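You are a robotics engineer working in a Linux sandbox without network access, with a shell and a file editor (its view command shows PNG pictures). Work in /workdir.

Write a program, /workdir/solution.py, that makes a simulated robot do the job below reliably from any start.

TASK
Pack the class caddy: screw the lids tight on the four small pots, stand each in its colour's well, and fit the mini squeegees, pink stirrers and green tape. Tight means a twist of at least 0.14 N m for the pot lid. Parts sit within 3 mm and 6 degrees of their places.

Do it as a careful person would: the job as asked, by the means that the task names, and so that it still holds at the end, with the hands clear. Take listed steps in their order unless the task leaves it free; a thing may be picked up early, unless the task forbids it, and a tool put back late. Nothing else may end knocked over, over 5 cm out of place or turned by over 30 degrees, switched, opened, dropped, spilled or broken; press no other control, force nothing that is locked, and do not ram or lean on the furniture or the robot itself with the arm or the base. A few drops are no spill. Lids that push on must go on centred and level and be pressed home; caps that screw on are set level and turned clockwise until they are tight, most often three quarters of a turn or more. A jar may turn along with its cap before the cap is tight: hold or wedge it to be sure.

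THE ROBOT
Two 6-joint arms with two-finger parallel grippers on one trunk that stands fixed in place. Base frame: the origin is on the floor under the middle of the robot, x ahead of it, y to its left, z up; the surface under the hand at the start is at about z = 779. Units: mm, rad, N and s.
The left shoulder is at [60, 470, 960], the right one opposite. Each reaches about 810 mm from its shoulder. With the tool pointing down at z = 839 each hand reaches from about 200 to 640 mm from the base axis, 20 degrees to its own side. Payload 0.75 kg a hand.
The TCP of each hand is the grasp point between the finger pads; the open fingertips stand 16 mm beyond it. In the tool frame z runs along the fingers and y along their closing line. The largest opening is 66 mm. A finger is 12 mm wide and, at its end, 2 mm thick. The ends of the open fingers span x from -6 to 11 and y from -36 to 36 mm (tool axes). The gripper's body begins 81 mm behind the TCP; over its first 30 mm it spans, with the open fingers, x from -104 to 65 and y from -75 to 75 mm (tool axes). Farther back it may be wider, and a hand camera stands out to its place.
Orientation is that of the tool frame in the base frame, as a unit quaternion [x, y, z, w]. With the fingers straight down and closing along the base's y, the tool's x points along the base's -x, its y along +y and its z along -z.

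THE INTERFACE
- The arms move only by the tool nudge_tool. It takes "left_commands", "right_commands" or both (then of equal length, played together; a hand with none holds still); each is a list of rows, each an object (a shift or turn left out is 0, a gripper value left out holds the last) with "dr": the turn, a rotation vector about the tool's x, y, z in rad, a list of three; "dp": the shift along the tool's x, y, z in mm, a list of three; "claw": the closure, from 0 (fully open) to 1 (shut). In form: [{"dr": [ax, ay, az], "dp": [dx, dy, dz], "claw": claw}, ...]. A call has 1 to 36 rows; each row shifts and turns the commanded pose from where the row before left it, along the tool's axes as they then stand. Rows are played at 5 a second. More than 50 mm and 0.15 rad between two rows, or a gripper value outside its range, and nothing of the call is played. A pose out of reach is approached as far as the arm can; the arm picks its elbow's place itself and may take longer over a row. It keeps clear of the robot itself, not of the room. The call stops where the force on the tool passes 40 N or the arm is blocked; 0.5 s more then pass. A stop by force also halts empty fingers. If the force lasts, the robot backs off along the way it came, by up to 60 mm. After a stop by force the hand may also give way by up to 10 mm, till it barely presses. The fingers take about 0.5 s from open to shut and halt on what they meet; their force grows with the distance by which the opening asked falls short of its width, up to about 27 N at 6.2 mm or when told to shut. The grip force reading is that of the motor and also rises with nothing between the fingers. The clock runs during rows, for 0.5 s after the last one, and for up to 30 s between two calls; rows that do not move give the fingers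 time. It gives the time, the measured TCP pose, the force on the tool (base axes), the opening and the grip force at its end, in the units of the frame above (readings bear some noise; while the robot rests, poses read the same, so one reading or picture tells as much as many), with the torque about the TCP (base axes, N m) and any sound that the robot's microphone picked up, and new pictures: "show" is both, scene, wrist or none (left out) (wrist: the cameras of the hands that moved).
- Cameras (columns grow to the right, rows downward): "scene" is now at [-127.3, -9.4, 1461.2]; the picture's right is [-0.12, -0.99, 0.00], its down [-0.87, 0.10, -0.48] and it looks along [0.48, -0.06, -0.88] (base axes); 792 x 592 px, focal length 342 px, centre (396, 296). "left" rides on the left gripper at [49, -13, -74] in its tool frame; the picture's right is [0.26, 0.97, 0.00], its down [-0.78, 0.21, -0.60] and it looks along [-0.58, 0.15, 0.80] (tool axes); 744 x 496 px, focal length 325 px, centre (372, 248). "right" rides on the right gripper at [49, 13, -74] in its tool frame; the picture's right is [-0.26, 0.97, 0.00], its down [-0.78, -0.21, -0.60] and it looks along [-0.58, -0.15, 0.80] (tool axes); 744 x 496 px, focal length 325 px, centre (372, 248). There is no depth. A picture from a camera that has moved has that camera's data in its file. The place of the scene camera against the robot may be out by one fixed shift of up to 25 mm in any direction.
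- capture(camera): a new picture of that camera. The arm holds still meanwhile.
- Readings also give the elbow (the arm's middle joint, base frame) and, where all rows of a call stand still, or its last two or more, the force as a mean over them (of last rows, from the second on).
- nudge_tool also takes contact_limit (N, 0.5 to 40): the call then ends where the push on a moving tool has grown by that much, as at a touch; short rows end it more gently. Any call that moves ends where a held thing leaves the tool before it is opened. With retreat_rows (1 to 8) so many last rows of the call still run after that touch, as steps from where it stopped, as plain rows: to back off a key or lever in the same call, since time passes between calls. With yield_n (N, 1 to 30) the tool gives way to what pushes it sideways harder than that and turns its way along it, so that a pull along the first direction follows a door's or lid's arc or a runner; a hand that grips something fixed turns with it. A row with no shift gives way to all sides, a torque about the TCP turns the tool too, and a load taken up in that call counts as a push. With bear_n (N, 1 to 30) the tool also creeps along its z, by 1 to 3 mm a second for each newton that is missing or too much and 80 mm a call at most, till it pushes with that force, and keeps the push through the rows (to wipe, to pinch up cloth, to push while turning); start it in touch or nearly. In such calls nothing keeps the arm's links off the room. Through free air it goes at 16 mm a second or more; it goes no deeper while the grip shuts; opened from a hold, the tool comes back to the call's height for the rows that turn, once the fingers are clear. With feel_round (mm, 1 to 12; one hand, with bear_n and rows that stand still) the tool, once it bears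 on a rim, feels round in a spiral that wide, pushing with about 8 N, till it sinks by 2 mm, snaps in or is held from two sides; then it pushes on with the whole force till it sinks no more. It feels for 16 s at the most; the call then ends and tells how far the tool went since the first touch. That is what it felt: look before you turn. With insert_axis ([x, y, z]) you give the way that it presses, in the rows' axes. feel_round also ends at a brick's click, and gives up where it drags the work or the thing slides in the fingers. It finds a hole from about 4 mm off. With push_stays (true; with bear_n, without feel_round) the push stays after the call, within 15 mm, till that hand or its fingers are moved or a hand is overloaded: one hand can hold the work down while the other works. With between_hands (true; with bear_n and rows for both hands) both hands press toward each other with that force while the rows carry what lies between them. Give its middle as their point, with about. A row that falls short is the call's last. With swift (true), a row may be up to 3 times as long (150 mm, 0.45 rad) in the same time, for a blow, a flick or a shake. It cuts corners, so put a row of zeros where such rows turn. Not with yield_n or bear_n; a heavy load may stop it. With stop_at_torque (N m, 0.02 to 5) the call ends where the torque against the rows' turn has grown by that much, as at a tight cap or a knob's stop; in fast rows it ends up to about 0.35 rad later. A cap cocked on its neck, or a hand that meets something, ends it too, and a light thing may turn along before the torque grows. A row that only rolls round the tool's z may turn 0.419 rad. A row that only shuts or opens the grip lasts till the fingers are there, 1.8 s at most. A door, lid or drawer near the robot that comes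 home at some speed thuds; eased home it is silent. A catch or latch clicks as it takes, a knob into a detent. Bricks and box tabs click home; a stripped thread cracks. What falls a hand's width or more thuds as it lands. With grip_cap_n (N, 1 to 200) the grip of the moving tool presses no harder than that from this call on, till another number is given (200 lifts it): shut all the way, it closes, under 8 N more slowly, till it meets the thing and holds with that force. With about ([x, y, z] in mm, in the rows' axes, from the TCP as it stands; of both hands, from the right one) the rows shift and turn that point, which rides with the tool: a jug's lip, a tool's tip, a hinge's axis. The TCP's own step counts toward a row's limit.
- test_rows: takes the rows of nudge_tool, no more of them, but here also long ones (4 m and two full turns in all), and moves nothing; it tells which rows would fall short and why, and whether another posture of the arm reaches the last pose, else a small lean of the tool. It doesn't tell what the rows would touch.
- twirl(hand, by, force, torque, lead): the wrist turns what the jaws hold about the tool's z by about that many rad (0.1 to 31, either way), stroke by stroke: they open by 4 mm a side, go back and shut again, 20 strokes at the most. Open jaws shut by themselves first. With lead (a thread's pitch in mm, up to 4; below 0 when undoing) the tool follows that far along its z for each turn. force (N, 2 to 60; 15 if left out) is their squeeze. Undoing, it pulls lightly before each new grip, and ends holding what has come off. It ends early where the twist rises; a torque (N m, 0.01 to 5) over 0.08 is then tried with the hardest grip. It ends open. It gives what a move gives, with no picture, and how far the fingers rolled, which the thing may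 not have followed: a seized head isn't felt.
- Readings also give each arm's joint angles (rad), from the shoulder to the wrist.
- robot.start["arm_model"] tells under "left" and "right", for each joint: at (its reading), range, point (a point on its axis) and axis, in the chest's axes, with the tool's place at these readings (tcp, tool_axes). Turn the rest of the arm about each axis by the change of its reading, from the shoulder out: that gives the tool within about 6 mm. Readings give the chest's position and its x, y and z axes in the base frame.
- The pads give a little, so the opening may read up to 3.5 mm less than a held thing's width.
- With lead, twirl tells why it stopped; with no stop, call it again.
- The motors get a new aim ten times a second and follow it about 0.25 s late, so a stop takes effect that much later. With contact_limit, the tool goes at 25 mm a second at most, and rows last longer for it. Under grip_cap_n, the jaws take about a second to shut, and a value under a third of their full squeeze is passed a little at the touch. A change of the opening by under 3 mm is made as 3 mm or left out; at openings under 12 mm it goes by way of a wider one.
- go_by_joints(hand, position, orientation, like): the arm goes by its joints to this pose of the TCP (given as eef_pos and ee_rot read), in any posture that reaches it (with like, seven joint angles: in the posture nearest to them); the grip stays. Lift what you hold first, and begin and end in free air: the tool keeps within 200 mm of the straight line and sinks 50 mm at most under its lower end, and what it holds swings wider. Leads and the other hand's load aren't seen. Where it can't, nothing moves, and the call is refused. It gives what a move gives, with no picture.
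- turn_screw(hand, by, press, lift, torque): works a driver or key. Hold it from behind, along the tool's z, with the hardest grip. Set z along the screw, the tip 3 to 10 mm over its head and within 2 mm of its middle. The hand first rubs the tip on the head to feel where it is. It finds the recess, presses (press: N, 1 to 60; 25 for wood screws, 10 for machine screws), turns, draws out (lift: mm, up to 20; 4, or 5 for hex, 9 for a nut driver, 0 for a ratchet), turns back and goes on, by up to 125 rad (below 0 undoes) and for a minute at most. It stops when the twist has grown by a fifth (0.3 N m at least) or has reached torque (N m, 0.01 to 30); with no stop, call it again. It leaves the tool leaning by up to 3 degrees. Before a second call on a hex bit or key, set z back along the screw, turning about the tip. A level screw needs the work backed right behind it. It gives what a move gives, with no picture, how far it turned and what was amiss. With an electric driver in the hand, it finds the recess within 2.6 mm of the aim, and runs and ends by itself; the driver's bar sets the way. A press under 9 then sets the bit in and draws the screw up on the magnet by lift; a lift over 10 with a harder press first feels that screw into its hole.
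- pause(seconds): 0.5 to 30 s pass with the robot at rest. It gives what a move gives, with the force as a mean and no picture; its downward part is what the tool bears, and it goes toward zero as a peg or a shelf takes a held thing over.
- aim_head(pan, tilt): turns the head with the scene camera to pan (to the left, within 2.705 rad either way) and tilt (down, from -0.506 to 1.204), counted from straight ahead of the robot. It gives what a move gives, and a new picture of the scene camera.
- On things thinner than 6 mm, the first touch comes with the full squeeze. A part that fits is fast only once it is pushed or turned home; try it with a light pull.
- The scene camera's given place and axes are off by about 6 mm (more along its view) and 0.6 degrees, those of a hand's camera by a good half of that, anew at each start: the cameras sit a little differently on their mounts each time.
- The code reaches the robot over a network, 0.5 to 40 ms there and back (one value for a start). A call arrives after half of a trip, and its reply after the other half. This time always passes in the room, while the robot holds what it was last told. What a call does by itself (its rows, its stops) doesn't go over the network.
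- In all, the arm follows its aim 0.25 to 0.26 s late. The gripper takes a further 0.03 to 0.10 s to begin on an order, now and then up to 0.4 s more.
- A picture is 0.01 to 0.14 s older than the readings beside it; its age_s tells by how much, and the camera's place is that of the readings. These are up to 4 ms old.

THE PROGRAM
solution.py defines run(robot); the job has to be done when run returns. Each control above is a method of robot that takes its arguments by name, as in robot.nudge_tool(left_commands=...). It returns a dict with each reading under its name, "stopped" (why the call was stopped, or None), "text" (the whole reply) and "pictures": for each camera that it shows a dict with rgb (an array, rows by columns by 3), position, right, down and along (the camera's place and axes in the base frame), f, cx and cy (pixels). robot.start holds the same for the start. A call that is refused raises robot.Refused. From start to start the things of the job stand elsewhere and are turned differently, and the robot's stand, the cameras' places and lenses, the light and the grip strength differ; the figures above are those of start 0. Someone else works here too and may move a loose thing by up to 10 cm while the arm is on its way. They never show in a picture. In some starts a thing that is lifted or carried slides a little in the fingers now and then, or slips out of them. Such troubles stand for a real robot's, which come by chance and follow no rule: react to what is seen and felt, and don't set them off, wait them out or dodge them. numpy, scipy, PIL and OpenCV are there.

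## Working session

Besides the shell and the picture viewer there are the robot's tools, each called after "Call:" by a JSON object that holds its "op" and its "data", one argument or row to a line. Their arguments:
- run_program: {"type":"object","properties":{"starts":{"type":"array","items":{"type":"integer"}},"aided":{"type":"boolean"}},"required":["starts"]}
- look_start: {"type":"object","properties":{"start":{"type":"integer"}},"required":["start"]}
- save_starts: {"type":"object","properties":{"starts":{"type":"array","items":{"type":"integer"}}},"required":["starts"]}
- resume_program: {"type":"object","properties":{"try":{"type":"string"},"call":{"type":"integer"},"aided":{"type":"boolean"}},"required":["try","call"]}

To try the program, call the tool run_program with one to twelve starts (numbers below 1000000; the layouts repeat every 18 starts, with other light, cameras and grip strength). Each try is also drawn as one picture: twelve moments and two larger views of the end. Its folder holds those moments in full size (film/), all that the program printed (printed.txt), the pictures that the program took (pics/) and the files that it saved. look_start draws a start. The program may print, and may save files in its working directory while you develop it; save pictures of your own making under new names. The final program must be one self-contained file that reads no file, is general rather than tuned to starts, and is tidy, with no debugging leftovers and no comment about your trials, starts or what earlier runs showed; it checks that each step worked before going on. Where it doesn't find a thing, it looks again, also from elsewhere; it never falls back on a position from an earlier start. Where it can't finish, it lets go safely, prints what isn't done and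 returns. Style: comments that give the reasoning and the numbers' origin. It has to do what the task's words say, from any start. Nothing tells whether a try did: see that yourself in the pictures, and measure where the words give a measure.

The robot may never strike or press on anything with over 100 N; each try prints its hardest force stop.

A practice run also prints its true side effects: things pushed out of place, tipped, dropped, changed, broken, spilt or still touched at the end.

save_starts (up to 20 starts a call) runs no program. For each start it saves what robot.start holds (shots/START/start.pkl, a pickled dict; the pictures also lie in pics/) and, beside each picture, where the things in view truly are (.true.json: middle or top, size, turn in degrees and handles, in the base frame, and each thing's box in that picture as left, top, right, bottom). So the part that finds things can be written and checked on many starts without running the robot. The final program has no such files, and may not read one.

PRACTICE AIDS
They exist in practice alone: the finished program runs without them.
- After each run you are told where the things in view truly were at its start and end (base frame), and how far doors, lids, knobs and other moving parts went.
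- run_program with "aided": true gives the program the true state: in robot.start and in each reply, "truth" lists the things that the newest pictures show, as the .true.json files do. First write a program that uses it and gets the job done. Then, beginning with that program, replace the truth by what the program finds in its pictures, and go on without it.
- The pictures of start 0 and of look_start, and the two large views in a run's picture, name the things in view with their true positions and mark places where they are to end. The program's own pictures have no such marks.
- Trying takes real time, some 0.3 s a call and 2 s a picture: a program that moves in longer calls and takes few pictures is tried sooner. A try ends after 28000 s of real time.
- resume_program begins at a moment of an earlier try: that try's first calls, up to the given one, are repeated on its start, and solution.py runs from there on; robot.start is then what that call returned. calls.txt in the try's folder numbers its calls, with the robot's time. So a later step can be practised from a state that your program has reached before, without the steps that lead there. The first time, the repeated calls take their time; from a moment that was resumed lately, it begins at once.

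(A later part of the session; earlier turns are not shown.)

```bash
cd /workdir; cat dev/src/a_head.py dev/src/k_hands.py dev/src/m_lids.py
```

```text
"""Pack the class caddy with two arms.

Lengths are in mm and angles in rad. A pose is a 4 x 4 matrix; arrays of poses broadcast.
"""
import copy
import itertools
from collections import Counter
from contextlib import suppress
from functools import partial

import cv2
import numpy as np
from scipy.optimize import least_squares
from scipy.spatial import Delaunay
from scipy.spatial.transform import Rotation


class Setback(Exception):
    """A step did not work out; looking again and trying anew may help."""


# ---------------------------------------------------------------------------------------------
# Poses
# ---------------------------------------------------------------------------------------------

X, Y, Z = 0, 1, 2


def shift(x=0.0, y=0.0, z=0.0):
    xyz = np.stack(np.broadcast_arrays(x, y, z), -1)
    pose = np.tile(np.eye(4), xyz.shape[:-1] + (1, 1))
    pose[..., :3, 3] = xyz
    return pose


def turn(axis, angle):
    i, j = (axis + 1) % 3, (axis + 2) % 3
    pose = np.tile(np.eye(4), np.shape(angle) + (1, 1))
    pose[..., i, i] = pose[..., j, j] = np.cos(angle)
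    pose[..., j, i], pose[..., i, j] = np.sin(angle), -np.sin(angle)
    return pose


def frame(position, axes):
    pose = np.eye(4)
    pose[:3, :3], pose[:3, 3] = axes, position
    return pose


def step_pose(step):
    """The pose for a step of six numbers: a shift and a rotation vector."""
    return frame(step[:3], cv2.Rodrigues(np.array(step[3:], float))[0])


def step_between(start, end):
    """The step, in the axes of start, that leads from one pose to the other."""
    pose = inverse(start) @ end
    return np.concatenate([pose[..., :3, 3], Rotation.from_matrix(pose[..., :3, :3]).as_rotvec()], -1)


def inverse(pose):
    return np.linalg.inv(pose)


def origin(pose):
    return pose[..., :3, 3]


def carry(pose, points):
    """Points (n x 3) given in the frame of the pose(s), seen from the outer frame."""
    return points @ np.swapaxes(pose[..., :3, :3], -1, -2) + pose[..., None, :3, 3]


def yaw_of(pose):
    return np.arctan2(pose[..., Y, X], pose[..., X, X])


def tilt_of(pose):
    return np.arccos(np.clip(pose[..., Z, Z], -1, 1))


def length(vectors):
    return np.linalg.norm(vectors, axis=-1)


def unit(vectors):
    return vectors / np.maximum(length(vectors), 1e-9)[..., None]


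def apart(a, b):
    """Distance between two poses along the table."""
    return length(origin(a)[..., :2] - origin(b)[..., :2])


def grid(xs, ys, pitch):
    """Shifts that cover a rectangle."""
    x, y = np.meshgrid(np.arange(xs[0], xs[1] + 0.01, pitch), np.arange(ys[0], ys[1] + 0.01, pitch))
    return shift(x.ravel(), y.ravel())


def combine(outer, inner):
    """Every pose of one array after every pose of another."""
    return (outer[:, None] @ inner).reshape(-1, 4, 4)


def spins(count):
    return turn(Z, np.arange(count) * 2 * np.pi / count)


DOWN = turn(Y, np.pi)  # the tool with its fingers straight down


# ---------------------------------------------------------------------------------------------
# Handling things
# ---------------------------------------------------------------------------------------------

SPREAD_HELD = [0.4, 0.7, 2.5, 0.1, 0.012, 0.012]  # the pads leave a thing three ways to slide
RUN_UP = shift(z=np.array([0, -35, -70]))  # a hand comes in to the other one along its fingers


class Hands:
    def __init__(self, world):
        self.world = world

    def check_hold(self, arm):
        if not arm.holds(arm.load.shape):
            raise Setback(f"the {arm.load.name} is not in the {arm.side} hand")

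    def sight_load(self, view, arm, floor=0.0):
        """Measure how the thing sits in the fingers, since it may have slid."""
        thing, seen = arm.load, arm.load.clearest()
        self.check_hold(arm)
        guess = arm.pose @ thing.grasp
        # A long thing's sides fit at any lean, and only its foot tells, so several leans are tried.
        fit = max((fit_thing(view, seen, guess, SPREAD_HELD, guess @ turn(X, lean), floor)
                   for lean in (0, -0.08, 0.08, -0.16, 0.16)), key=lambda each: each.count)
        if fit.support < 0.75:
            slides = turn(Y, np.pi / 2) @ grid((-12, 12), (-12, 12), 2) @ turn(Y, -np.pi / 2)
            tries = guess @ combine(slides, turn(X, np.linspace(-0.6, 0.6, 25)))
            slid = best_fit(view, seen, tries, SPREAD_HELD, floor)
            fit = slid if slid and slid.support > (0.75 if fit.support > GOOD_FIT else GOOD_FIT) else fit
        if fit.support > GOOD_FIT:
            if seen is not thing:  # the rest of it is now known well enough to find its edges
                fit = fit_thing(view, thing, fit.pose, SPREAD_HELD, floor=floor, spans=(3, 2, 2))
            thing.grasp = inverse(arm.pose) @ fit.pose
        view.hide(thing.shape.points, arm.pose @ thing.grasp)

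    def seize(self, arm, thing, tool):
        """Grip a thing. False if it stands otherwise than the plan has it."""
        world, planned = self.world, thing.pose
        world.park(world.other(arm))
        arm.grip(opening_for(thing))
        world.travel(arm, arm.solve(tool @ shift(z=-LOOK_BACK)))
        view = hand_view(arm)
        if thing.seat is not None:
            sight_caddy(view, world, thing.seat)
        sight(world, view, thing)
        change = step_between(planned, thing.pose)
        if length(change[:3]) > 8 or length(change[3:]) > 0.15:
            return False
        tool = thing.pose @ inverse(planned) @ tool
        tool = clear_of(tool, max(TABLE, thing.shape.foot(thing.pose)) - 0.01)
        if np.ptp(carry(thing.pose, thing.shape.points)[:, Z]) < 5:  # so flat that the tips must touch down
            tool = shift(z=-TIP_GAP - 1) @ tool
        if not reached(arm.solve(comings_and_goings(tool))).all():
            return False
        arm.slide(tool @ shift(z=-18))
        arm.settle(tool, 1.5)
        if step_between(arm.pose, tool)[Z] > 3.5:
            raise Setback(f"the fingers met something on their way to the {thing.name}")
        arm.grip(thing.shape.width - 5 if thing is world.tape else 0)  # the tape's card core may give
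        if not arm.holds(thing.shape):
            raise Setback(f"the {arm.side} hand missed the {thing.name}")
        grasp = inverse(arm.pose) @ thing.pose  # which the pads have then squared up
        thing.grasp = shift(grasp[X, 3], 0, grasp[Z, 3]) @ turn(Y, lean_of(grasp)) @ UPRIGHT
        arm.load, thing.slot, thing.seat = thing, None, None
        thing.false_leads, thing.tumbled, thing.reversals = [], False, 0
        return True

    def pick(self, arm, thing, tool):
        if self.seize(arm, thing, tool):
            arm.slide(shift(z=LIFT if self.world.in_holder(thing, thing.pose) else 15) @ arm.pose)
            self.check_hold(arm)

    def let_go(self, arm):
        thing = arm.load
        arm.relax()
        thing.pose = arm.pose @ thing.grasp
        arm.grip(thing.shape.width + RELEASE)
        arm.load = thing.grasp = None
        arm.slide(arm.pose @ shift(z=-LOOK_BACK))

    def put_down(self, arm, pose, slant=0.0):
        thing, world = arm.load, self.world
        held = thing.shape.slanted(pose, slant)
        above = shift(z=20) @ held @ inverse(thing.grasp)
        world.travel(arm, arm.solve(above))
        if (arm.pose - above)[Z, 3] > 10:
            raise Setback(f"something is in the way of the {thing.name}")
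        self.sight_load(hand_view(arm), arm)
        tool = clear_of(held @ inverse(thing.grasp), TABLE)
        arm.slide(shift(z=5) @ tool)
        arm.settle(shift(z=-1) @ tool, (4, 4, 2))
        self.let_go(arm)
        thing.pose = shift(*(origin(thing.pose) - origin(pose))[:2]) @ pose

    def set_aside(self, arm):
        """Put what a hand holds down at a free place near the table's middle. Where the hand
        would touch down first, the thing is let go at a slant, from which it tips flat."""
        world, thing = self.world, arm.load
        places, tolls = free_places(world, thing)
        places = places[:, None] @ thing.shape.alike
        tolls = tolls[:, None] + apart(places, shift(*WORK_AREA[:3])) / 30
        slants = np.array([0, 0.3, -0.3, 0.6, -0.6])
        costs = np.array([grip_costs(arm, clear_of(thing.shape.slanted(places, slant) @ inverse(thing.grasp), TABLE),
                                     opening_for(thing), world.obstacles(), TABLE, tolls + 60 * abs(slant)) for slant in slants])
        if costs.min() == np.inf:
            raise Setback(f"there is no room to put the {thing.name} down")
        slant, *place = np.unravel_index(costs.argmin(), costs.shape)
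        self.put_down(arm, places[tuple(place)], slants[slant])

    def places_aloft(self, arm, heights):
        """Places in the air for what a hand holds, with their costs. In case it slips, they are over
        the table, and the low ones are best."""
        places = combine(grid((250, 600), (-250, 250), 50), shift(z=TABLE + heights))
        places = places[self.world.over_table(carry(places, circle(25, 0, 8)))]
        return places, apart(places, arm.pose) / 150 + (origin(places)[:, Z] - TABLE) / 40

    def meeting(self, arm, tools, holds, costs, sweep=np.eye(4)):
        """Of some poses of a hand, and at each of them some poses of the other hand at what it holds,
        the indices of the easiest pair that has room. sweep is how the first hand is to roll there."""
        world, other = self.world, self.world.other(arm)
        ways = holds @ RUN_UP[:, None, None]
        costs = costs[:, None] + strain(other, ways)
        for tool, hold in zip(*np.unravel_index(np.argsort(costs, None), costs.shape)):
            if costs[tool, hold] == np.inf:
                break
            way, boxes = ways[:, tool, hold], world.arm_boxes(arm, arm.solve(tools[tool]))
            if (gaps(way, hand_balls(OPEN), world.obstacles()).min() > 15 and gaps(way, BODY_BALLS, boxes).min() > 15
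                    and gaps(tools[tool] @ sweep, world.balls(arm), world.obstacles()).min() > 15
                    and world.free_way(other, other.solve(way[-1]), world.obstacles() + boxes) is not None):
                return tool, hold
        raise Setback("the hands have no room to meet")

    def reach_in(self, arm, tool):
        """Grip what the other hand holds."""
        arm.grip(OPEN)
        self.world.travel(arm, arm.solve(tool @ RUN_UP[2]))
        arm.slide(tool @ RUN_UP[1])
        arm.settle(tool, 1.8)
        arm.grip(0)

    def withdraw(self, arm):
        arm.grip(OPEN)
        arm.slide(arm.pose @ RUN_UP[2])
        self.world.park(arm)

    def turn_over(self, arm):
        """Hand a lid to the other arm, which takes it from its far side and puts it down. That one's
        fingers close across those of the first, and reach 3 mm deeper than usual, as it goes by no picture."""
        lid, other = arm.load, self.world.other(arm)
        grasps = shift(z=-3) @ GRASPS[np.abs(lean_of(GRASPS)) < 0.55][::2]
        crossings = turn(X, np.pi) @ turn(Z, np.repeat([np.pi / 2, -np.pi / 2], len(grasps)))
        grasps = np.concatenate([grasps, grasps])
        places, costs = self.places_aloft(arm, np.arange(90, 200, 35))
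        attitudes = combine(spins(24) @ turn(Y, np.pi / 2), spins(4))  # with the fingers level
        tools = combine(places, attitudes @ shift(*-origin(lid.grasp)))
        costs = np.repeat(costs, len(attitudes)) + strain(arm, tools @ RUN_UP[:, None])
        tools, costs = tools[costs < np.inf], costs[costs < np.inf]
        tool, hold = self.meeting(arm, tools, tools[:, None] @ lid.grasp @ crossings @ inverse(grasps), costs)
        say('  handover',origin(tools[tool]),arm.solve(tools[tool]),'lean %.2f'%lean_of(grasps[hold]))
        self.world.travel(arm, arm.solve(tools[tool]))
        self.sight_load(hand_view(arm), arm)
        self.reach_in(other, arm.pose @ lid.grasp @ crossings[hold] @ inverse(grasps[hold]))
        if not other.holds(lid.shape):
            raise Setback(f"the {other.side} hand missed the {lid.name}")
        arm.load, other.load, lid.grasp = None, lid, grasps[hold]
        self.withdraw(arm)
        self.sight_load(hand_view(other), other)
        say('  handed',origin(lid.grasp),'lean %.2f'%lean_of(lid.grasp))
        self.set_aside(other)

    def hold_nothing_but(self, thing):
        for arm in self.world.arms:
            if arm.load not in (None, thing):
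                self.set_aside(arm)

    def back_off(self, arm):
        """After a setback, get a hand clear of what it was working on."""
        arm.play([{}])  # for a fresh reading of the fingers
        thing = arm.load
        if thing is not None and arm.holds(thing.shape):
            with suppress(Setback):  # a hand that is far out in free air has no room to, and no need
                arm.slide(shift(z=LIFT) @ arm.pose)
        # What is still in a slot would jam there and drag the holder along, so it is let go.
        if thing is not None and (not arm.holds(thing.shape) or self.world.in_holder(thing, arm.pose @ thing.grasp)):
            thing.lose(arm.pose)
            arm.load = None
        if arm.load is None and not is_parked(arm):
            arm.relax()
            arm.grip(arm.width + RELEASE)
            with suppress(Setback):
                arm.slide(arm.pose @ shift(z=-LOOK_BACK))
        arm.agree_on_aim()

    def easiest(self, things, goal, level, preference):
        """Of things that are alike, the one that is easiest to take to the goal."""
        costs, trouble = {}, Setback(f"no {things[0].name} is in sight")
        for thing in things:
            if thing.grasp is not None:
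                return thing
            if thing.pose is not None:
                try:
                    costs[thing] = Leg(self.world, thing, goal, level, preference).cost
                except Setback as setback:  # hemmed in for now, or misread
                    trouble = setback
                    if thing.tumbled:
                        thing.lose(thing.pose)
        if not costs:
            raise trouble
        return min(costs, key=costs.get)

    def bring(self, thing, goal, level, preference):
        """Get a thing into a hand that can take it to the goal. Gives the last leg of its way."""
        self.hold_nothing_but(thing)
        for _ in range(12):
            try:
                leg = Leg(self.world, thing, goal, level, preference)
            except Setback:  # it may have swung too far in the fingers
                self.hold_nothing_but(None)
                raise
            if thing.grasp is None:
                self.pick(leg.arm, thing, leg.pick)
            elif leg.is_last:
                return leg
            else:
                self.put_down(leg.arm, leg.pose)
        raise Setback(f"the {thing.name} would not sit right in a hand")


# ---------------------------------------------------------------------------------------------
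# Screwing the lids on
# ---------------------------------------------------------------------------------------------

LID_SET, LID_SEATED = 37.0, 33.0  # height of the lid's middle: set on the neck, and screwed down
LID_GRIP = 11.0  # from the TCP to the middle of a lid, when the fingertips just stay off the pot
STROKE = (-2.85, 2.85)  # of the wrist's roll; rising is clockwise, seen from above
PRESS = 7.0  # N, keeps the lid in its thread
TWIST = 0.28  # N m; twice what the task asks, as the reading of it is rough
FIRM_TWIST = 0.19  # still safely tight, if it is read several times running


def bearing(arm, poses):
    return np.arctan2(*(origin(poses) - arm.shoulder).T[[Y, X]])


def wound_back(arm, places, grasp):
    """The tool, straight down and with its wrist rolled back, that holds a round thing at a place."""
    grasp = shift(*origin(grasp)) @ UPRIGHT
    places = shift(*origin(places).T) @ turn(Z, bearing(arm, places) + np.pi / 2)
    roll = np.nan_to_num(arm.solve(places @ inverse(grasp))[..., ROLL])
    return places @ turn(Z, roll - STROKE[0]) @ inverse(grasp)


def is_level(grasp):
    return abs(lean_of(grasp)) < 0.1


def slack_of(depth):
    """How much deeper a lid should be gripped, if that matters. Held by its top edge it slips,
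    and fingers that reach past it would twist the pot too."""
    return depth - LID_GRIP if abs(depth - LID_GRIP) > 3 else 0.0


def level_grip_by(twister):
    return lambda arm, grasp: 0.0 if arm is twister and is_level(grasp) else np.inf


def over(pot, height):
    return pot.pose @ shift(z=height - pot.shape.grip_height)


class Lidder:
    """One hand sets the lid and runs it down. On the table the pot begins to turn along before
    the lid is tight, so it is then lifted by the lid and the other hand holds it for the rest."""

    def __init__(self, hands):
        self.hands, self.world = hands, hands.world

    def twisting_cost(self, arm, pot, places):
        """The cost of turning a lid all the way round, with the fingers straight down."""
        tools = shift(*origin(places)[:, :2].T, TABLE + LID_SEATED + LID_GRIP) @ turn(Z, bearing(arm, places)) @ DOWN
        costs = strain(arm, np.stack([tools, shift(z=LOOK_BACK) @ tools]))
        boxes = self.world.obstacles(but=[pot])
        for i in np.flatnonzero(costs < np.inf):
            costs[i] += crowding(arm, (tools[i] @ spins(16))[:, None], 56, boxes)[0]
        return costs

    def prepare(self, pot):
        """See that the pot stands where an arm can twist its lid, and give that arm."""
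        world, hands = self.world, self.hands
        for _ in range(3):
            costs = [self.twisting_cost(arm, pot, pot.pose[None])[0] for arm in world.arms]
            if min(costs) < RELAY_COST / 2 and tilt_of(pot.pose) < 0.3:
                return world.arms[np.argmin(costs)]
            hands.hold_nothing_but(pot)
            places, tolls = free_places(world, pot)
            tolls += apart(places, pot.pose) / 100
            tolls += np.min([self.twisting_cost(arm, pot, places) for arm in world.arms], 0)
            leg = hands.bring(pot, places[np.argmin(tolls)], TABLE, any_grip)
            hands.put_down(leg.arm, leg.pose)
        raise Setback(f"there is no room to turn a lid on the {pot.name}")

    def set_lid(self, arm, pot):
        """A lid that comes down within about 1.5 mm of the middle takes hold on the neck. Farther
        off it sits cocked and 2 to 5 mm higher, and gets another peck."""
        world, hands = self.world, self.hands

        def tool_at(height):
            # A hand that bears down skids outward, so it is aimed 1 mm toward its shoulder.
            inward = shift(*unit(arm.shoulder[:2] - origin(pot.pose)[:2]))
            return inward @ wound_back(arm, over(pot, height), lid.grasp)

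        def hanging(tools):
            return tools @ lid.grasp @ shift(z=pot.shape.grip_height - LID_SET)

        lid = hands.easiest(world.lids, over(pot, LID_SET), TABLE, level_grip_by(arm))
        pecked = touched = False
        for _ in range(12):
            if not pecked:
                hands.bring(lid, over(pot, LID_SET), TABLE, level_grip_by(arm))
            # From straight above the lid would hide the pot, so the hand stands back from it.
            aboves = shift(z=np.arange(0, 80, 10)) @ tool_at(LID_SET + 18)
            asides = aboves @ shift(x=-42)
            free = np.minimum(gaps(asides, world.balls(arm), world.obstacles()).min(-1), world.room(pot, hanging(asides)))
            above, aside = aboves[np.argmax(free > 8)], asides[np.argmax(free > 8)]
            if pecked:
                arm.slide(above)
                arm.slide(aside)
            else:
                world.travel(arm, arm.solve(aside))
            view, planned = hand_view(arm), pot.pose
            hands.sight_load(view, arm)
            if shows_hollow(view, arm.pose @ lid.grasp):  # it has fallen on its back
                hands.turn_over(arm)
                pecked = touched = False
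                continue
            # The height is known to 2 mm at best. The proof that the lid has taken is that the pot comes along.
            hangs, *stands = match(view, pot, np.concatenate([[hanging(arm.pose)], grid((-8, 8), (-8, 8), 2) @ planned]))
            if touched: say('  hangs?',hangs.round(2),max(stands).round(2))
            if touched and max(stands) < max(hangs, FOUND + 0.05):
                arm.slide(above)
                arm.slide(tool_at(LID_SET - 1))
                return lid
            sight(world, view, pot)
            if apart(planned, pot.pose) > 15 or tilt_of(pot.pose) > 0.3:
                raise Setback(f"the {pot.name} has been moved")
            pecked, touched = is_level(lid.grasp), False
            if pecked:
                world.travel(arm, arm.solve(tool_at(LID_SET + 16)))
                arm.slide(tool_at(LID_SET + 9))
                arm.slide(tool_at(LID_SET - 3))
                say('  set',origin(inverse(over(pot,LID_SET))@arm.pose@lid.grasp),'grasp',origin(lid.grasp),'%.2f'%lean_of(lid.grasp))
                height = (arm.pose @ lid.grasp - over(pot, LID_SET))[Z, 3]
                touched = height > -1
                if touched and height < 2.5:
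                    return lid
        raise Setback(f"the lid would not go onto the {pot.name}")

    @staticmethod
    def roll(arm, angle, press=0.0):
        """Roll the wrist alone, while the other joints keep their place and press along the tool."""
        torques = arm.jacobian(arm.q)[Z] * press / 1000
        aim = arm.q + arm.lead(arm.q, np.tanh(2 * torques)) + torques / STIFFNESS
        arm.send([aim, np.r_[aim[:ROLL], angle]])

    def wind_back(self, arm):
        """Let go of the lid, roll back for another stroke and grip it again. The arm may creep by
        several mm as its wrist rolls, so it is the lid's height that is kept in mind."""
        pot = arm.load
        arm.relax()
        height = (arm.pose @ pot.grasp)[Z, 3]
        arm.grip(56)
        self.roll(arm, STROKE[0])
        if slack := slack_of(arm.pose[Z, 3] - height):
            arm.slide(arm.pose @ shift(z=slack))
        pot.grasp = shift(z=arm.pose[Z, 3] - height - pot.grasp[Z, 3]) @ pot.grasp
        arm.grip(0)
        self.hands.check_hold(arm)

    def run_down(self, arm, pot):
        """Two strokes make 1.8 turns, and a lid is seated after about 1.2. The pot may be lifted
        by it once it has gone half of the way down."""
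        before = arm.pose @ pot.grasp
        for stroke in range(4):
            self.roll(arm, STROKE[1], PRESS)
            sunk = (before - arm.pose @ pot.grasp)[Z, 3]
            say('  sank %.1f'%sunk,'depth %.1f'%pot.grasp[Z,3])
            self.wind_back(arm)
            if stroke > 0 and sunk > (LID_SET - LID_SEATED) / 2:
                break

    def twisting_place(self, arm, pot):
        """A place where the other hand can grip the pot from the side, and that hand's pose as seen from there."""
        places, costs = self.hands.places_aloft(arm, SHUT_POT.grip_height + np.arange(70, 200, 20))
        twists = wound_back(arm, places, pot.grasp)
        costs += strain(arm, twists[None] @ turn(Z, -STROKE[0]))
        # The holder's fingers lie level, its camera below, its pads well under the lid's fingertips.
        headings = turn(Z, bearing(self.world.other(arm), places)[:, None] + np.linspace(-1.2, 1.2, 9))
        holds = shift(z=9 - SHUT_POT.grip_height) @ headings @ turn(Y, np.pi / 2) @ shift(z=-4)
        place, heading = self.hands.meeting(arm, twists, places[:, None] @ holds, costs, sweep=spins(8))
        return places[place], holds[place, heading]

    def twist_by(self, arm, angle):
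        """Roll on, and give the wrist's torque: the mean of its reading and of what its lag says."""
        if arm.q[ROLL] + angle > STROKE[1]:
            self.wind_back(arm)
        self.roll(arm, arm.q[ROLL] + angle)
        reading = -np.dot(arm.reply[arm.side + "_ft_torque"], arm.pose[:3, Z])
        return (reading + (arm.aim_q[ROLL] - arm.q[ROLL]) * STIFFNESS[ROLL]) / 2

    def twist_tight(self, arm, pot, friction):
        if slack_of(pot.grasp[Z, 3]):
            self.wind_back(arm)
        twists = [0.1]  # about what the table has held against
        # A weak grip may slip a little short of TWIST, and the lid would then walk out of the fingers.
        while twists[-1] < TWIST and min(twists[-4:]) < FIRM_TWIST:
            if len(twists) > 80:
                raise Setback(f"the lid of the {pot.name} does not get tight")
            # At the thread's end the twist rises by 3 N m for each rad, so only a loose lid gets long steps.
            twists.append(self.twist_by(arm, 0.3 if twists[-1] < 0.07 else 0.12) - friction)
        say('  twists',np.array(twists[1:]),'friction %.2f'%friction)
        arm.relax()

    def tighten(self, arm, pot):
        world, holder = self.world, self.world.other(arm)
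        place, hold = self.twisting_place(arm, pot)
        arm.slide(shift(z=15) @ arm.pose)
        world.travel(arm, arm.solve(wound_back(arm, place, pot.grasp)))
        self.hands.sight_load(hand_view(arm), arm)
        arm.slide(wound_back(arm, place, pot.grasp))
        friction = np.mean([self.twist_by(arm, 0.1) for _ in range(3)])  # the wrist's own, as it turns freely
        self.hands.reach_in(holder, shift(*origin(arm.pose @ pot.grasp)) @ hold)
        if not holder.holds(OPEN_POT):
            if holder.width < 5 and arm.holds(LID):  # there is nothing under the lid
                arm.load = world.take_lid_off(pot)
                arm.load.pose, arm.load.grasp = over(pot, LID_SET), pot.grasp
                pot.lose(pot.pose)
            raise Setback(f"the {holder.side} hand missed the {pot.name}")
        self.twist_tight(arm, pot, friction)
        pot.tight = True
        self.hands.withdraw(holder)

    def shut(self, pot):
        world, hands = self.world, self.hands
        if pot.pose is None:
            raise Setback(f"the {pot.name} is not in sight")
        arm = self.prepare(pot)
        if pot.shape is OPEN_POT:
            lid = self.set_lid(arm, pot)
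            world.put_lid_on(pot, lid)
            arm.load, pot.grasp = pot, lid.grasp
            self.run_down(arm, pot)
        else:
            hands.bring(pot, pot.pose, TABLE, level_grip_by(arm))
        self.tighten(arm, pot)
        hands.put_down(arm, Leg(world, pot, world.caddy @ pot.seats[0], CADDY_TOP, any_grip, rest=True).pose)
```

```bash
cd /workdir; cat dev/src/i_close.py dev/src/j_plan.py dev/src/n_job.py
```

```text
# ---------------------------------------------------------------------------------------------
# Close looks
# ---------------------------------------------------------------------------------------------

# How far a thing may be from where it is expected, as a step in its own axes.
SPREAD_UPRIGHT = [10, 10, 0.7, 0.005, 0.005, 0.01]
SPREAD_IN_HOLDER = [10, 10, 0.7, 0.06, 0.02, 0.06]
SPREAD_LYING = [10, 0.7, 10, 0.01, 0.3, 0.01]
SPREAD_PROPPED = [10, 10, 10, 0.3, 0.3, 0.3]
GOOD_FIT = 0.4  # the share of an outline that must lie on edges; labels and glare take the rest


def best_fit(view, thing, tries, spread, floor=0.0):
    """Fit a thing, beginning at the three best of many poses that lie apart, since a shadow of
    about its colour may mislead one of them. None if it is not there."""
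    tries, fits = tries[worth_matching(view, thing, tries)] if len(tries) > 1000 else tries, []
    tries = tries[np.argsort(-match(view, thing, tries, floor))]
    while len(tries) and len(fits) < 3:
        fits.append(fit_thing(view, thing, tries[0], spread, floor=floor))
        tries = tries[apart(tries, tries[0]) > 4]
    good = [fit for fit in fits if fit.support > GOOD_FIT and match(view, thing, fit.pose[None], floor)[0] > TRACE]
    return max(good, key=lambda fit: fit.support, default=None)


def propped_poses(world, view, thing, near):
    """Poses for a thing that may be propped up anyhow, on the table or on up to a pot's height of
    other things: rounds of random tries, each finer than the last and spread about its best."""
    random, shape = np.random.default_rng(0), thing.shape

    def steps(count, size, angle):
        poses = shift(*random.normal(0, size, (3, count)))
        poses[:, :3, :3] = Rotation.from_rotvec(random.normal(0, angle, (count, 3))).as_matrix()
        return poses

    poses = near @ shape.middle @ steps(40000, 15, 2) @ inverse(shape.middle)
    # A round thing's outline is the same upside down.
    poses = poses[worth_matching(view, thing, poses) & (tilt_of(poses) < (1.7 if shape.is_round else 2.3))]
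    for size in 5, 3, 1.5:
        poses = poses[np.abs(shape.foot(poses) - TABLE - 22) < 26]
        poses = poses[~world.in_holder(thing, poses)]
        poses = combine(poses[np.argsort(-match(view, thing, poses))[:30]], steps(60, size, size / 25))
    return poses


def sight(world, view, thing):
    """Find a standing thing in a close view, to a part of a mm, and tell how it stands."""
    shape, pose, eye = thing.shape, thing.pose, origin(view.camera)
    view = view.without(other for other in world.standing(but=[thing])
                        if length(origin(other.pose) - eye) < length(origin(pose) - eye))
    nearby, fits, is_held_up = grid((-24, 24), (-24, 24), 3), [], thing.slot is not None or thing.seat is not None

    def consider(tries, spread, floor=0.0, doubt=0.0, seen=thing.clearest()):
        if fit := best_fit(view, seen, tries, spread, floor):
            sunk_in = thing.tumbled and not is_held_up and world.in_holder(thing, fit.pose)
            fits.append((fit.support - doubt - 0.2 * sunk_in, fit.pose))

    if is_held_up:
        consider(combine(nearby, pose @ turn(Z, np.array([-0.15, 0, 0.15]))), SPREAD_IN_HOLDER, thing.floor())
    else:
        there = nearby @ flat(pose @ shape.middle, 0)
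        there = world.on_top(there) if thing.tumbled else there
        if shape.is_round:
            # Seen from nearly above, a pot's glossy side mirrors the table, and its foot is lost.
            for floor in [0.0] + [TABLE + 5] * (thing.kind == "pot"):
                consider(there @ shape.upright, SPREAD_UPRIGHT, floor)
        # Partly hidden or under glare, a lying part looks the same end for end. So the way it was thought
        # to point is favoured, and more after each reversal, lest two views overturn each other for ever.
        headings = turn(Z, np.arctan2(pose[Y, Z], pose[X, Z]) - yaw_of(pose)) @ spins(24)
        for half, doubt in zip(np.split(headings, 2), (0.1 * shape.is_round, 0.1 * (1 + thing.reversals))):
            consider(combine(there, half @ shape.lying), SPREAD_LYING, doubt=doubt)
        # A fit that is free in all six ways finds more edges, right or wrong, so it has to do well.
        if thing.tumbled and not any(support > 0.7 for support, _ in fits):
            # The shadow under a propped lid passes for more of the lid, unless only what is black counts.
            for seen in [thing] + [Thing("black", LID)] * (shape is LID):
                consider(propped_poses(world, view, seen, pose), SPREAD_PROPPED, doubt=0.15, seen=seen)
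    if thing.tumbled: say('  tumbled',thing.name,[(round(s,2),origin(p).round(),round(tilt_of(p),2)) for s,p in fits])
    support, found = max(fits, key=lambda fit: fit[0], default=(0, None))
    if support < GOOD_FIT:
        thing.false_leads.append(pose)
        thing.lose(pose)
        raise Setback(f"the {thing.name} is not where it was seen")
    if thing.slot is not None:  # the block and the other parts in it go along
        world.set_block(shift(*origin(found - world.block @ thing.slot)[:2]) @ world.block)
    thing.pose = found
    thing.reversals += np.dot(found[:3, Z], pose[:3, Z]) < 0
    if thing.seat is not None and not shape.is_round:
        # Its lean shows poorly, but the shift of its head well, and it pivots 5 mm down in its slot.
        seat, lever = world.caddy @ thing.seat, thing.seat[Z, 3] + 5
        x, y, z = origin(inverse(seat) @ found)
        thing.pose = seat @ step_pose([x, y, z, -y / lever, x / lever, 0])
    return found


def shows_hollow(view, lid):
    """Whether a lid at this pose, seen aslant, is upside down. Its far inner wall then shows, under
    half as bright as its middle, whereas its top is even to within a seventh."""
    away = lid @ turn(Z, np.arctan2(*-origin(inverse(lid) @ view.camera)[[Y, X]]) + np.linspace(-0.6, 0.6, 15))
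    pixels = view.project(np.array([[5, 0, 6], [16, 0, 6]]), away)
    middle, wall = np.median(sample(view.colour, pixels).mean(-1) + DARK_FLOOR, 0)
    say('  hollow %.2f'%(wall/middle))
    return wall < 0.65 * middle


def nearness(seat):
    """Weights for the caddy's marks. Those near a seat count most, so that what is wrong with the
    arm's calibration is the same for the seat and for the thing above it."""
    return PAINTED * (0.2 + 1 / (1 + np.square(length(MARKS[:, :2] - origin(seat)[:2]) / 25)))


def sight_caddy(view, world, seat):
    """Place the caddy as this view has it; False if it is not there."""
    view = view.without(world.standing())
    starts, showing = [world.caddy], PAINTED & view.shows(view.project(MARKS, world.caddy))
    if showing.any():
        starts.append(best_caddy_pose(view, world.caddy @ grid((-8, 8), (-8, 8), 1), showing))
    fit = max((fit_caddy(view, world.caddy, [4, 4, 0.8, 0.004, 0.004, 0.02], start, (5, 4, 3, 2, 2), nearness(seat))
               for start in starts), key=lambda each: each.count)
    if fit.support < GOOD_FIT or fit.count < 10:
        say('  caddy fit',fit.support,fit.count)
        return False
    world.set_caddy(fit.pose)
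    return True


# ---------------------------------------------------------------------------------------------
# Planning grips
# ---------------------------------------------------------------------------------------------
# Many a thing is out of reach of the arm that can get to its place, or can be gripped there only
# in another way than where it stands. It is then put down on the way and gripped anew.

PAD = shift(0.5, 0, 9)  # where a thing is held: 7 mm from the fingertips, in the middle of the pads
UPRIGHT = frame(np.zeros(3), [[0, 1, 0], [1, 0, 0], [0, 0, -1]])  # a thing hanging straight in the fingers
# A thing is gripped from its top side, and one that lies may also be gripped from its foot's side.
GRASPS, LYING_GRASPS = (PAD @ turn(Y, np.radians(7.5 * np.arange(-n, n + 1))) @ UPRIGHT for n in (9, 18))
TIP_GAP = 1.5  # the fingertips keep this far off the surface
LOOK_BACK, LIFT = 48.0, 34.0  # room needed back along the fingers, for a look, and straight up
RELEASE = 7.0  # the fingers open by only this much to let go, so as not to push the neighbours
RELAY_COST = 8.0  # costs count roughly as so many per cent of risk
TIP_BALLS = hand_balls(40)[hand_balls(40)[:, Z] > 8]


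def lean_of(grasp):
    """How far a held thing's foot points from the fingers' line toward the camera's side."""
    return np.arctan2(-grasp[..., X, Z], -grasp[..., Z, Z])


def any_grip(arm, grasp):
    return 0.0


def opening_for(thing):
    """Wide, unless the thing may be hemmed in."""
    return min(thing.shape.width + (RELEASE if thing.seat is not None else 10 if thing.tumbled else 20), OPEN)


def clear_of(tool, level):
    """The tool pose(s), raised where the fingertips would touch a surface."""
    lowest = np.min(carry(tool, TIP_BALLS[:, :3])[..., Z] - TIP_BALLS[:, 3], -1)
    return shift(z=np.maximum(level + TIP_GAP - lowest, 0)) @ tool


def shortfall(value, enough):
    """A cost that rises from 0, where there is enough of something, to 6 where there is none."""
    return np.where(value > 0, 6 * np.square(np.maximum(1 - value / enough, 0)), np.inf)


def strain(arm, tools):
    """The cost of a posture near the joints' limits, the worst over the first axis."""
    q = arm.solve(tools)
    margins = np.minimum(q - JOINT_MIN, JOINT_MAX - q)
    cost = shortfall(margins - SPARE, 0.25).sum(-1).max(0) + np.square(q[0, ..., SWIVEL] / 1.5)
    return np.where(np.abs(q - q[0]).max((0, -1)) < 0.9, cost, np.inf)  # no flip of the wrist


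def awkwardness(arm, tools, fair_tilt=0.8):
    """The cost of gripping or letting go at these poses, for the tool's tilt and the arm's strain."""
    tilts = np.pi - tilt_of(tools)
    costs = np.where(tilts < 1.2, np.square(tilts / fair_tilt), np.inf)
    costs[tilts < 1.2] += strain(arm, comings_and_goings(tools[tilts < 1.2])[:3])
    return costs


def crowding(arm, tools, width, boxes, level=TABLE):
    """The cost of coming close to things, the worst over the first axis. The body is farther
    from the camera's sight than the fingers are, so it gets more room."""
    boxes = [box for box in boxes if box.distance(origin(tools)).min() < 240]
    fingers = gaps(tools, hand_balls(width)[len(BODY_BALLS):], boxes).min(0)
    body = gaps(tools, BODY_BALLS, boxes).min(0)
    barred = np.fmin.reduce(gaps(arm.believed(arm.solve(tools)), hand_balls(width), [BARRED]))
    enough = np.array([TIP_GAP if box.top <= level + 0.1 else 9 for box in boxes])  # the tips work just over level
    return (shortfall(fingers, enough) + shortfall(body - 2, 14)).sum(-1) + shortfall(barred[..., 0], 6)


def comings_and_goings(tool):
    return np.stack([tool, tool @ shift(z=-LOOK_BACK), shift(z=LIFT) @ tool, tool @ shift(z=-LOOK_BACK / 2)])


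def grip_costs(arm, tools, width, boxes, level, extra):
    costs = awkwardness(arm, tools) + extra
    open_ = costs < np.inf
    if open_.any():
        costs[open_] += crowding(arm, comings_and_goings(tools[open_]), width, boxes, level)
    return costs


def best_grip(world, tools, width, boxes, extra=lambda arm: 0.0):
    """Of many tool poses at the caddy the easiest for either arm: its cost, the arm and the pose."""
    costs = np.array([grip_costs(arm, tools, width, boxes, CADDY_TOP, extra(arm)) for arm in world.arms])
    arm, *tool = np.unravel_index(costs.argmin(), costs.shape)
    return costs.min(), world.arms[arm], tools[tuple(tool)]


def free_places(world, thing):
    """Where a thing can be put down, with a cost for standing close to others."""
    shape = thing.shape
    spots = grid((180, 720), (-450, 450), 25 if shape.is_round else 35)
    places = spots @ shape.upright if shape.is_round else combine(spots, spins(12) @ shape.lying)
    places = places[world.over_table(carry(places, shape.points[::len(shape.points) // 16]))]
    for lead in [lead for other in world.things for lead in other.false_leads]:  # something may be there after all
        places = places[apart(places, lead) > 60]
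    costs = shortfall(world.room(thing, places) - 6, 50)
    return places[costs < np.inf], costs[costs < np.inf]


class Leg:
    """The first leg of the best way to take a thing to a goal: which arm, and its tool's poses
    at the start and at the end. level is the surface at the goal, and preference(arm, grasp) an
    extra cost of arriving there like that. With rest, a held thing has to be put down first."""

    START, GOAL = 0, 1

    def __init__(self, world, thing, goal, level, preference, rest=False):
        hands = list(itertools.product(world.arms, GRASPS if tilt_of(thing.pose) < 1 else LYING_GRASPS))
        held = [(arm, thing.grasp) for arm in world.arms if arm.load is thing]
        hands += held
        relays, tolls = free_places(world, thing)
        places = np.concatenate([[thing.pose, goal], relays])
        tolls = np.r_[np.inf, 0, tolls + RELAY_COST]
        levels = np.r_[max(TABLE, thing.shape.foot(thing.pose)), level, np.full(len(relays), TABLE)]

        # Axes of tools and costs: place, hand, turn of the thing about its own axis.
        tools = np.stack([clear_of(places[:, None] @ thing.shape.alike @ inverse(grasp), levels[:, None])
                          for _, grasp in hands], 1)
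        fair_tilt = 0.3 if thing.shape is OPEN_POT else 0.8
        costs = np.stack([awkwardness(arm, tools[:, i], fair_tilt) for i, (arm, _) in enumerate(hands)], 1)
        costs[self.GOAL] += [[preference(*hand)] for hand in hands]
        if held:
            costs[self.START], costs[self.START, -1] = np.inf, 0
            costs[self.GOAL, -1] += np.inf if rest else 0

        # Crowding is slow to reckon, so it is added only at places that a best route calls at.
        checked, boxes = {self.START} if held else set(), world.obstacles(but=[thing])
        while True:
            route, hand = self.best_route(costs.min(-1), tolls, thing)
            if checked.issuperset(route):
                break
            for place, arm in itertools.product(set(route) - checked, world.arms):
                open_ = (costs[place] < np.inf) & [[each is arm] for each, _ in hands]
                width = thing.shape.width + RELEASE if place == self.GOAL else opening_for(thing)
                if open_.any():
                    costs[place][open_] += crowding(arm, comings_and_goings(tools[place][open_]), width, boxes, levels[place])
            checked.update(route)

        self.arm, self.is_last = hands[hand][0], route[1] == self.GOAL
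        q = self.arm.q
        ends = []
        for place in route[len(held):2]:  # of equally good turns, the one that the arm is nearest to
            postures = np.nan_to_num(self.arm.solve(tools[place, hand]))
            spin = np.argmin(costs[place, hand] + 0.3 * np.abs(postures - q).max(-1))
            q = postures[spin]
            ends.append((tools[place, hand, spin], places[place] @ thing.shape.alike[spin]))
        (self.pick, _), (self.place, self.pose) = ends[0], ends[-1]

    def best_route(self, costs, tolls, thing):
        to_go = np.where(np.arange(len(costs)) == self.GOAL, 0, np.inf)
        for _ in range(4):
            arriving = costs + (tolls + to_go)[:, None]
            leaving = costs + arriving.min(0)
            to_go = leaving.min(1)
            to_go[self.GOAL] = 0
        if to_go[self.START] == np.inf:
            raise Setback(f"no grip takes the {thing.name} to its place")
        route = [self.START]
        while route[-1] != self.GOAL:
            route.append(np.argmin(arriving[:, np.argmin(leaving[route[-1]])]))
        self.cost = to_go[self.START]
        return route, np.argmin(leaving[self.START])


# ---------------------------------------------------------------------------------------------
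# The job
# ---------------------------------------------------------------------------------------------

class Job:
    TRIES, ROUNDS = 5, 2

    def __init__(self, robot):
        self.world = World([Arm(robot, side) for side in ("left", "right")])
        self.survey = Survey(robot, self.world)
        self.hands = Hands(self.world)
        self.puller, self.lidder = Puller(self.world), Lidder(self.hands)
        self.setbacks = (Setback, robot.Refused, ValueError)  # the last comes of a search with nothing to choose from
        self.inspected = False

    def open_steps(self):
        """The steps that are not done, in the task's order: their names, and what to call."""
        world = self.world
        steps = [("bring the caddy within reach", self.puller.run)] * (not self.puller.done)
        steps += [(f"shut the {pot.name} for packing", partial(self.lidder.shut, pot)) for pot in world.pots if not pot.tight]
        for things in [[pot] for pot in world.pots if pot.tight] + [world.squeegees, world.stirrers, [world.tape]]:
            steps += [(f"fit a {things[0].name} at {origin(seat)[X]:+.0f} mm", partial(self.pack, things, seat))
                      for seat in things[0].seats if not any(thing.packed and thing.seat is seat for thing in things)]
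        return steps + [("inspect the caddy", self.inspect)] * (not self.inspected)

    def pack(self, things, seat):
        self.inspected = False
        Fitting(self.hands, things, seat).run()

    def inspect(self):
        """Look at each half of the caddy from above, as fitting one thing may have jogged another."""
        world = self.world
        self.hands.hold_nothing_but(None)
        packed = [thing for thing in world.things if thing.packed]
        for side in -1, 1:
            half = [thing for thing in packed if thing.seat is not None and side * origin(thing.seat)[X] > 0]
            middle = shift(side * CADDY_SIZE[X] / 4, 15)
            view = world.look_down_on([world.caddy @ middle] + [thing.pose for thing in half], world.arms, (200, 280))
            if not sight_caddy(view, world, middle):
                raise Setback("the caddy is not where it was seen")
            for thing in half:
                check_seat(world, view, thing, from_above=True)
        if not all(thing.packed for thing in packed):
            raise Setback("not everything sits right")
        self.inspected = True

    def attempt(self, name, *actions):
        """Do some actions. After a setback the hands back off, the empty one first, as it may
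        be holding what the other one carries."""
        try:
            for action in actions:
                action()
            return True
        except self.setbacks as setback:
            print(f"{name}: {setback}")
            say('SETBACK',[f.name for f in traceback.extract_tb(setback.__traceback__)][2:])
        for arm in sorted(self.world.arms, key=lambda arm: arm.load is not None):
            try:
                self.hands.back_off(arm)
            except self.setbacks as setback:
                print(f"backing off: {setback}")
        return False

    def work(self):
        failures = Counter()
        for allowed in self.TRIES * np.arange(1, self.ROUNDS + 1):
            while steps := [step for step in self.open_steps() if failures[step[0]] < allowed]:
                name, action = steps[0]
                say(name)
                failures[name] += not self.attempt(name, self.survey.update, action)

    def clear_hands(self):
        self.hands.hold_nothing_but(None)
        for arm in self.world.arms:
            self.world.park(arm)

    def run(self):
        for arm in self.world.arms:
            arm.agree_on_aim()
        if any(self.attempt("find the caddy", self.survey.begin) for _ in range(self.TRIES)):
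            self.work()
        any(self.attempt("clear the hands", self.clear_hands) for _ in range(self.TRIES))
        for name, _ in self.open_steps():
            print("Not done:", name)


def run(robot):
    Job(robot).run()
```

Call:
{"op": "run_program", "data": {
  "starts": [1,2,3,4],
  "aided": true
}}

```text
start 1: the program ran to its end; ended at 1043 s after 695 calls; force stops 0; side effects: none; picture: runs/056_start1/film.png
truly, at the start (base frame, mm): class caddy middle [465.0, -65.0, 800.0], turned -90.0 degrees; red paste pot middle [334.0, 108.0, 797.0], turned -61.0 degrees; yellow paste pot middle [480.0, 191.0, 797.0], turned -166.0 degrees; white paste pot middle [347.0, 184.0, 797.0], turned 91.0 degrees; blue paste pot middle [461.0, 118.0, 797.0], turned -71.0 degrees; mini squeegee middle [383.0, -259.0, 810.0], turned -94.0 degrees; paddle stirrer middle [379.0, -316.0, 826.0], turned -94.0 degrees; mini squeegee middle [433.0, -263.0, 810.0], turned -94.0 degrees; paddle stirrer middle [428.0, -320.0, 826.0], turned -94.0 degrees; green tape roll middle [547.0, -300.0, 787.0], turned 97.0 degrees; pot lid middle [315.0, 6.0, 785.0], turned 123.0 degrees; pot lid middle [331.0, -160.0, 785.0], turned -115.0 degrees; pot lid middle [305.0, -301.0, 785.0], turned 82.0 degrees; pot lid middle [449.0, -395.0, 785.0], turned -136.0 degrees; drying block middle [406.0, -285.0, 793.0], turned -94.0 degrees
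truly, at the end (base frame, mm): class caddy middle [465.0, -65.0, 800.0], turned -90.0 degrees; red paste pot middle [326.0, 77.0, 797.0], turned 49.0 degrees; yellow paste pot middle [327.0, -21.0, 797.0], turned -67.0 degrees; white paste pot middle [375.0, 202.0, 797.0], turned -130.0 degrees; blue paste pot middle [461.0, 118.0, 797.0], turned -71.0 degrees; mini squeegee middle [383.0, -259.0, 810.0], turned -94.0 degrees; paddle stirrer middle [379.0, -316.0, 826.0], turned -94.0 degrees; mini squeegee middle [433.0, -263.0, 810.0], turned -94.0 degrees; paddle stirrer middle [428.0, -320.0, 826.0], turned -94.0 degrees; green tape roll middle [546.0, -300.0, 787.0], turned 96.0 degrees; pot lid middle [326.0, 77.0, 812.0], turned 160.0 degrees; pot lid middle [327.0, -21.0, 812.0], turned 12.0 degrees; pot lid middle [375.0, 202.0, 812.0], turned 52.0 degrees; pot lid middle [449.0, -395.0, 785.0], turned -136.0 degrees; drying block middle [406.0, -285.0, 793.0], turned -94.0 degrees
setbacks 10 not done 1

start 2: the program ran to its end; ended at 946 s after 564 calls; force stops 0; side effects: none; picture: runs/056_start2/film.png
truly, at the start (base frame, mm): class caddy middle [540.0, 20.0, 800.0], turned -85.0 degrees; red paste pot middle [421.0, 46.0, 797.0], turned -177.0 degrees; yellow paste pot middle [583.0, 302.0, 797.0], turned -30.0 degrees; white paste pot middle [436.0, 270.0, 797.0], turned 74.0 degrees; blue paste pot middle [546.0, 225.0, 797.0], turned -104.0 degrees; mini squeegee middle [485.0, -153.0, 810.0], turned -90.0 degrees; paddle stirrer middle [485.0, -210.0, 826.0], turned -90.0 degrees; mini squeegee middle [535.0, -153.0, 810.0], turned -90.0 degrees; paddle stirrer middle [535.0, -210.0, 826.0], turned -90.0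 degrees; green tape roll middle [462.0, -286.0, 786.0], turned -60.0 degrees; pot lid middle [323.0, 81.0, 785.0], turned -29.0 degrees; pot lid middle [407.0, 192.0, 785.0], turned -20.0 degrees; pot lid middle [369.0, -44.0, 785.0], turned -91.0 degrees; pot lid middle [367.0, -207.0, 785.0], turned 177.0 degrees; drying block middle [510.0, -177.0, 793.0], turned -90.0 degrees
truly, at the end (base frame, mm): class caddy middle [524.0, 23.0, 800.0], turned -84.0 degrees; red paste pot middle [357.0, 75.0, 797.0], turned -71.0 degrees; yellow paste pot middle [329.0, 174.0, 797.0], turned 22.0 degrees; white paste pot middle [332.0, -28.0, 797.0], turned 147.0 degrees; blue paste pot middle [405.0, 249.0, 797.0], turned 18.0 degrees; mini squeegee middle [485.0, -153.0, 810.0], turned -90.0 degrees; paddle stirrer middle [485.0, -210.0, 826.0], turned -90.0 degrees; mini squeegee middle [535.0, -153.0, 810.0], turned -90.0 degrees; paddle stirrer middle [535.0, -210.0, 826.0], turned -90.0 degrees; green tape roll middle [462.0, -286.0, 786.0], turned -60.0 degrees; pot lid middle [357.0, 75.0, 812.0], turned -87.0 degrees; pot lid middle [329.0, 174.0, 812.0], turned -87.0 degrees; pot lid middle [332.0, -28.0, 812.0], turned -77.0 degrees; pot lid middle [405.0, 249.0, 812.0], turned -29.0 degrees; drying block middle [510.0, -177.0, 793.0], turned -90.0 degrees
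setbacks 1 not done 0

start 3: the program ran to its end; ended at 1193 s after 770 calls; force stops 0; side effects: none; picture: runs/056_start3/film.png
truly, at the start (base frame, mm): class caddy middle [516.0, -109.0, 800.0], turned -92.0 degrees; red paste pot middle [375.0, 94.0, 797.0], turned 67.0 degrees; yellow paste pot middle [576.0, 150.0, 797.0], turned -179.0 degrees; white paste pot middle [456.0, 140.0, 797.0], turned -111.0 degrees; blue paste pot middle [574.0, 75.0, 797.0], turned -58.0 degrees; mini squeegee middle [490.0, -292.0, 810.0], turned -83.0 degrees; paddle stirrer middle [497.0, -349.0, 826.0], turned -83.0 degrees; mini squeegee middle [540.0, -286.0, 810.0], turned -83.0 degrees; paddle stirrer middle [547.0, -343.0, 826.0], turned -83.0 degrees; green tape roll middle [387.0, -446.0, 786.0], turned -124.0 degrees; pot lid middle [371.0, -26.0, 785.0], turned 10.0 degrees; pot lid middle [383.0, -99.0, 785.0], turned 10.0 degrees; pot lid middle [372.0, -173.0, 785.0], turned -22.0 degrees; pot lid middle [369.0, -287.0, 785.0], turned -110.0 degrees; drying block middle [518.0, -313.0, 793.0], turned -83.0 degrees
truly, at the end (base frame, mm): class caddy middle [516.0, -109.0, 800.0], turned -92.0 degrees; red paste pot middle [380.0, 49.0, 797.0], turned -173.0 degrees; yellow paste pot middle [382.0, 150.0, 797.0], turned -66.0 degrees; white paste pot middle [456.0, 98.0, 797.0], turned 15.0 degrees; blue paste pot middle [380.0, -49.0, 797.0], turned -12.0 degrees; mini squeegee middle [490.0, -292.0, 810.0], turned -83.0 degrees; paddle stirrer middle [497.0, -349.0, 826.0], turned -83.0 degrees; mini squeegee middle [540.0, -286.0, 810.0], turned -83.0 degrees; paddle stirrer middle [547.0, -343.0, 826.0], turned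 -83.0 degrees; green tape roll middle [387.0, -446.0, 786.0], turned -124.0 degrees; pot lid middle [380.0, 49.0, 812.0], turned -84.0 degrees; pot lid middle [382.0, 150.0, 812.0], turned 49.0 degrees; pot lid middle [456.0, 98.0, 812.0], turned 151.0 degrees; pot lid middle [380.0, -49.0, 812.0], turned 4.0 degrees; drying block middle [518.0, -313.0, 793.0], turned -83.0 degrees
setbacks 1 not done 0

start 4: the program ran to its end; ended at 1004 s after 626 calls; force stops 0; side effects: none; picture: runs/056_start4/film.png
truly, at the start (base frame, mm): class caddy middle [533.0, -71.0, 800.0], turned -100.0 degrees; red paste pot middle [384.0, -208.0, 797.0], turned 99.0 degrees; yellow paste pot middle [564.0, 141.0, 797.0], turned 117.0 degrees; white paste pot middle [394.0, 190.0, 797.0], turned 161.0 degrees; blue paste pot middle [388.0, 106.0, 797.0], turned -32.0 degrees; mini squeegee middle [490.0, -262.0, 810.0], turned -94.0 degrees; paddle stirrer middle [487.0, -319.0, 826.0], turned -94.0 degrees; mini squeegee middle [540.0, -265.0, 810.0], turned -94.0 degrees; paddle stirrer middle [537.0, -322.0, 826.0], turned -94.0 degrees; green tape roll middle [416.0, -302.0, 786.0], turned -116.0 degrees; pot lid middle [392.0, 11.0, 785.0], turned -66.0 degrees; pot lid middle [337.0, -108.0, 785.0], turned -168.0 degrees; pot lid middle [406.0, -105.0, 785.0], turned 79.0 degrees; pot lid middle [402.0, -438.0, 785.0], turned 20.0 degrees; drying block middle [514.0, -288.0, 793.0], turned -94.0 degrees
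truly, at the end (base frame, mm): class caddy middle [533.0, -71.0, 800.0], turned -100.0 degrees; red paste pot middle [356.0, -197.0, 797.0], turned -167.0 degrees; yellow paste pot middle [355.0, 4.0, 797.0], turned -163.0 degrees; white paste pot middle [430.0, 26.0, 797.0], turned 170.0 degrees; blue paste pot middle [355.0, 100.0, 797.0], turned 65.0 degrees; mini squeegee middle [490.0, -262.0, 810.0], turned -94.0 degrees; paddle stirrer middle [487.0, -319.0, 826.0], turned -94.0 degrees; mini squeegee middle [540.0, -265.0, 810.0], turned -94.0 degrees; paddle stirrer middle [537.0, -322.0, 826.0], turned -94.0 degrees; green tape roll middle [416.0, -302.0, 786.0], turned -116.0 degrees; pot lid middle [355.0, 4.0, 812.0], turned 154.0 degrees; pot lid middle [356.0, -197.0, 812.0], turned 20.0 degrees; pot lid middle [430.0, 26.0, 812.0], turned 13.0 degrees; pot lid middle [355.0, 100.0, 812.0], turned -106.0 degrees; drying block middle [514.0, -288.0, 793.0], turned -94.0 degrees
setbacks 1 not done 0
```

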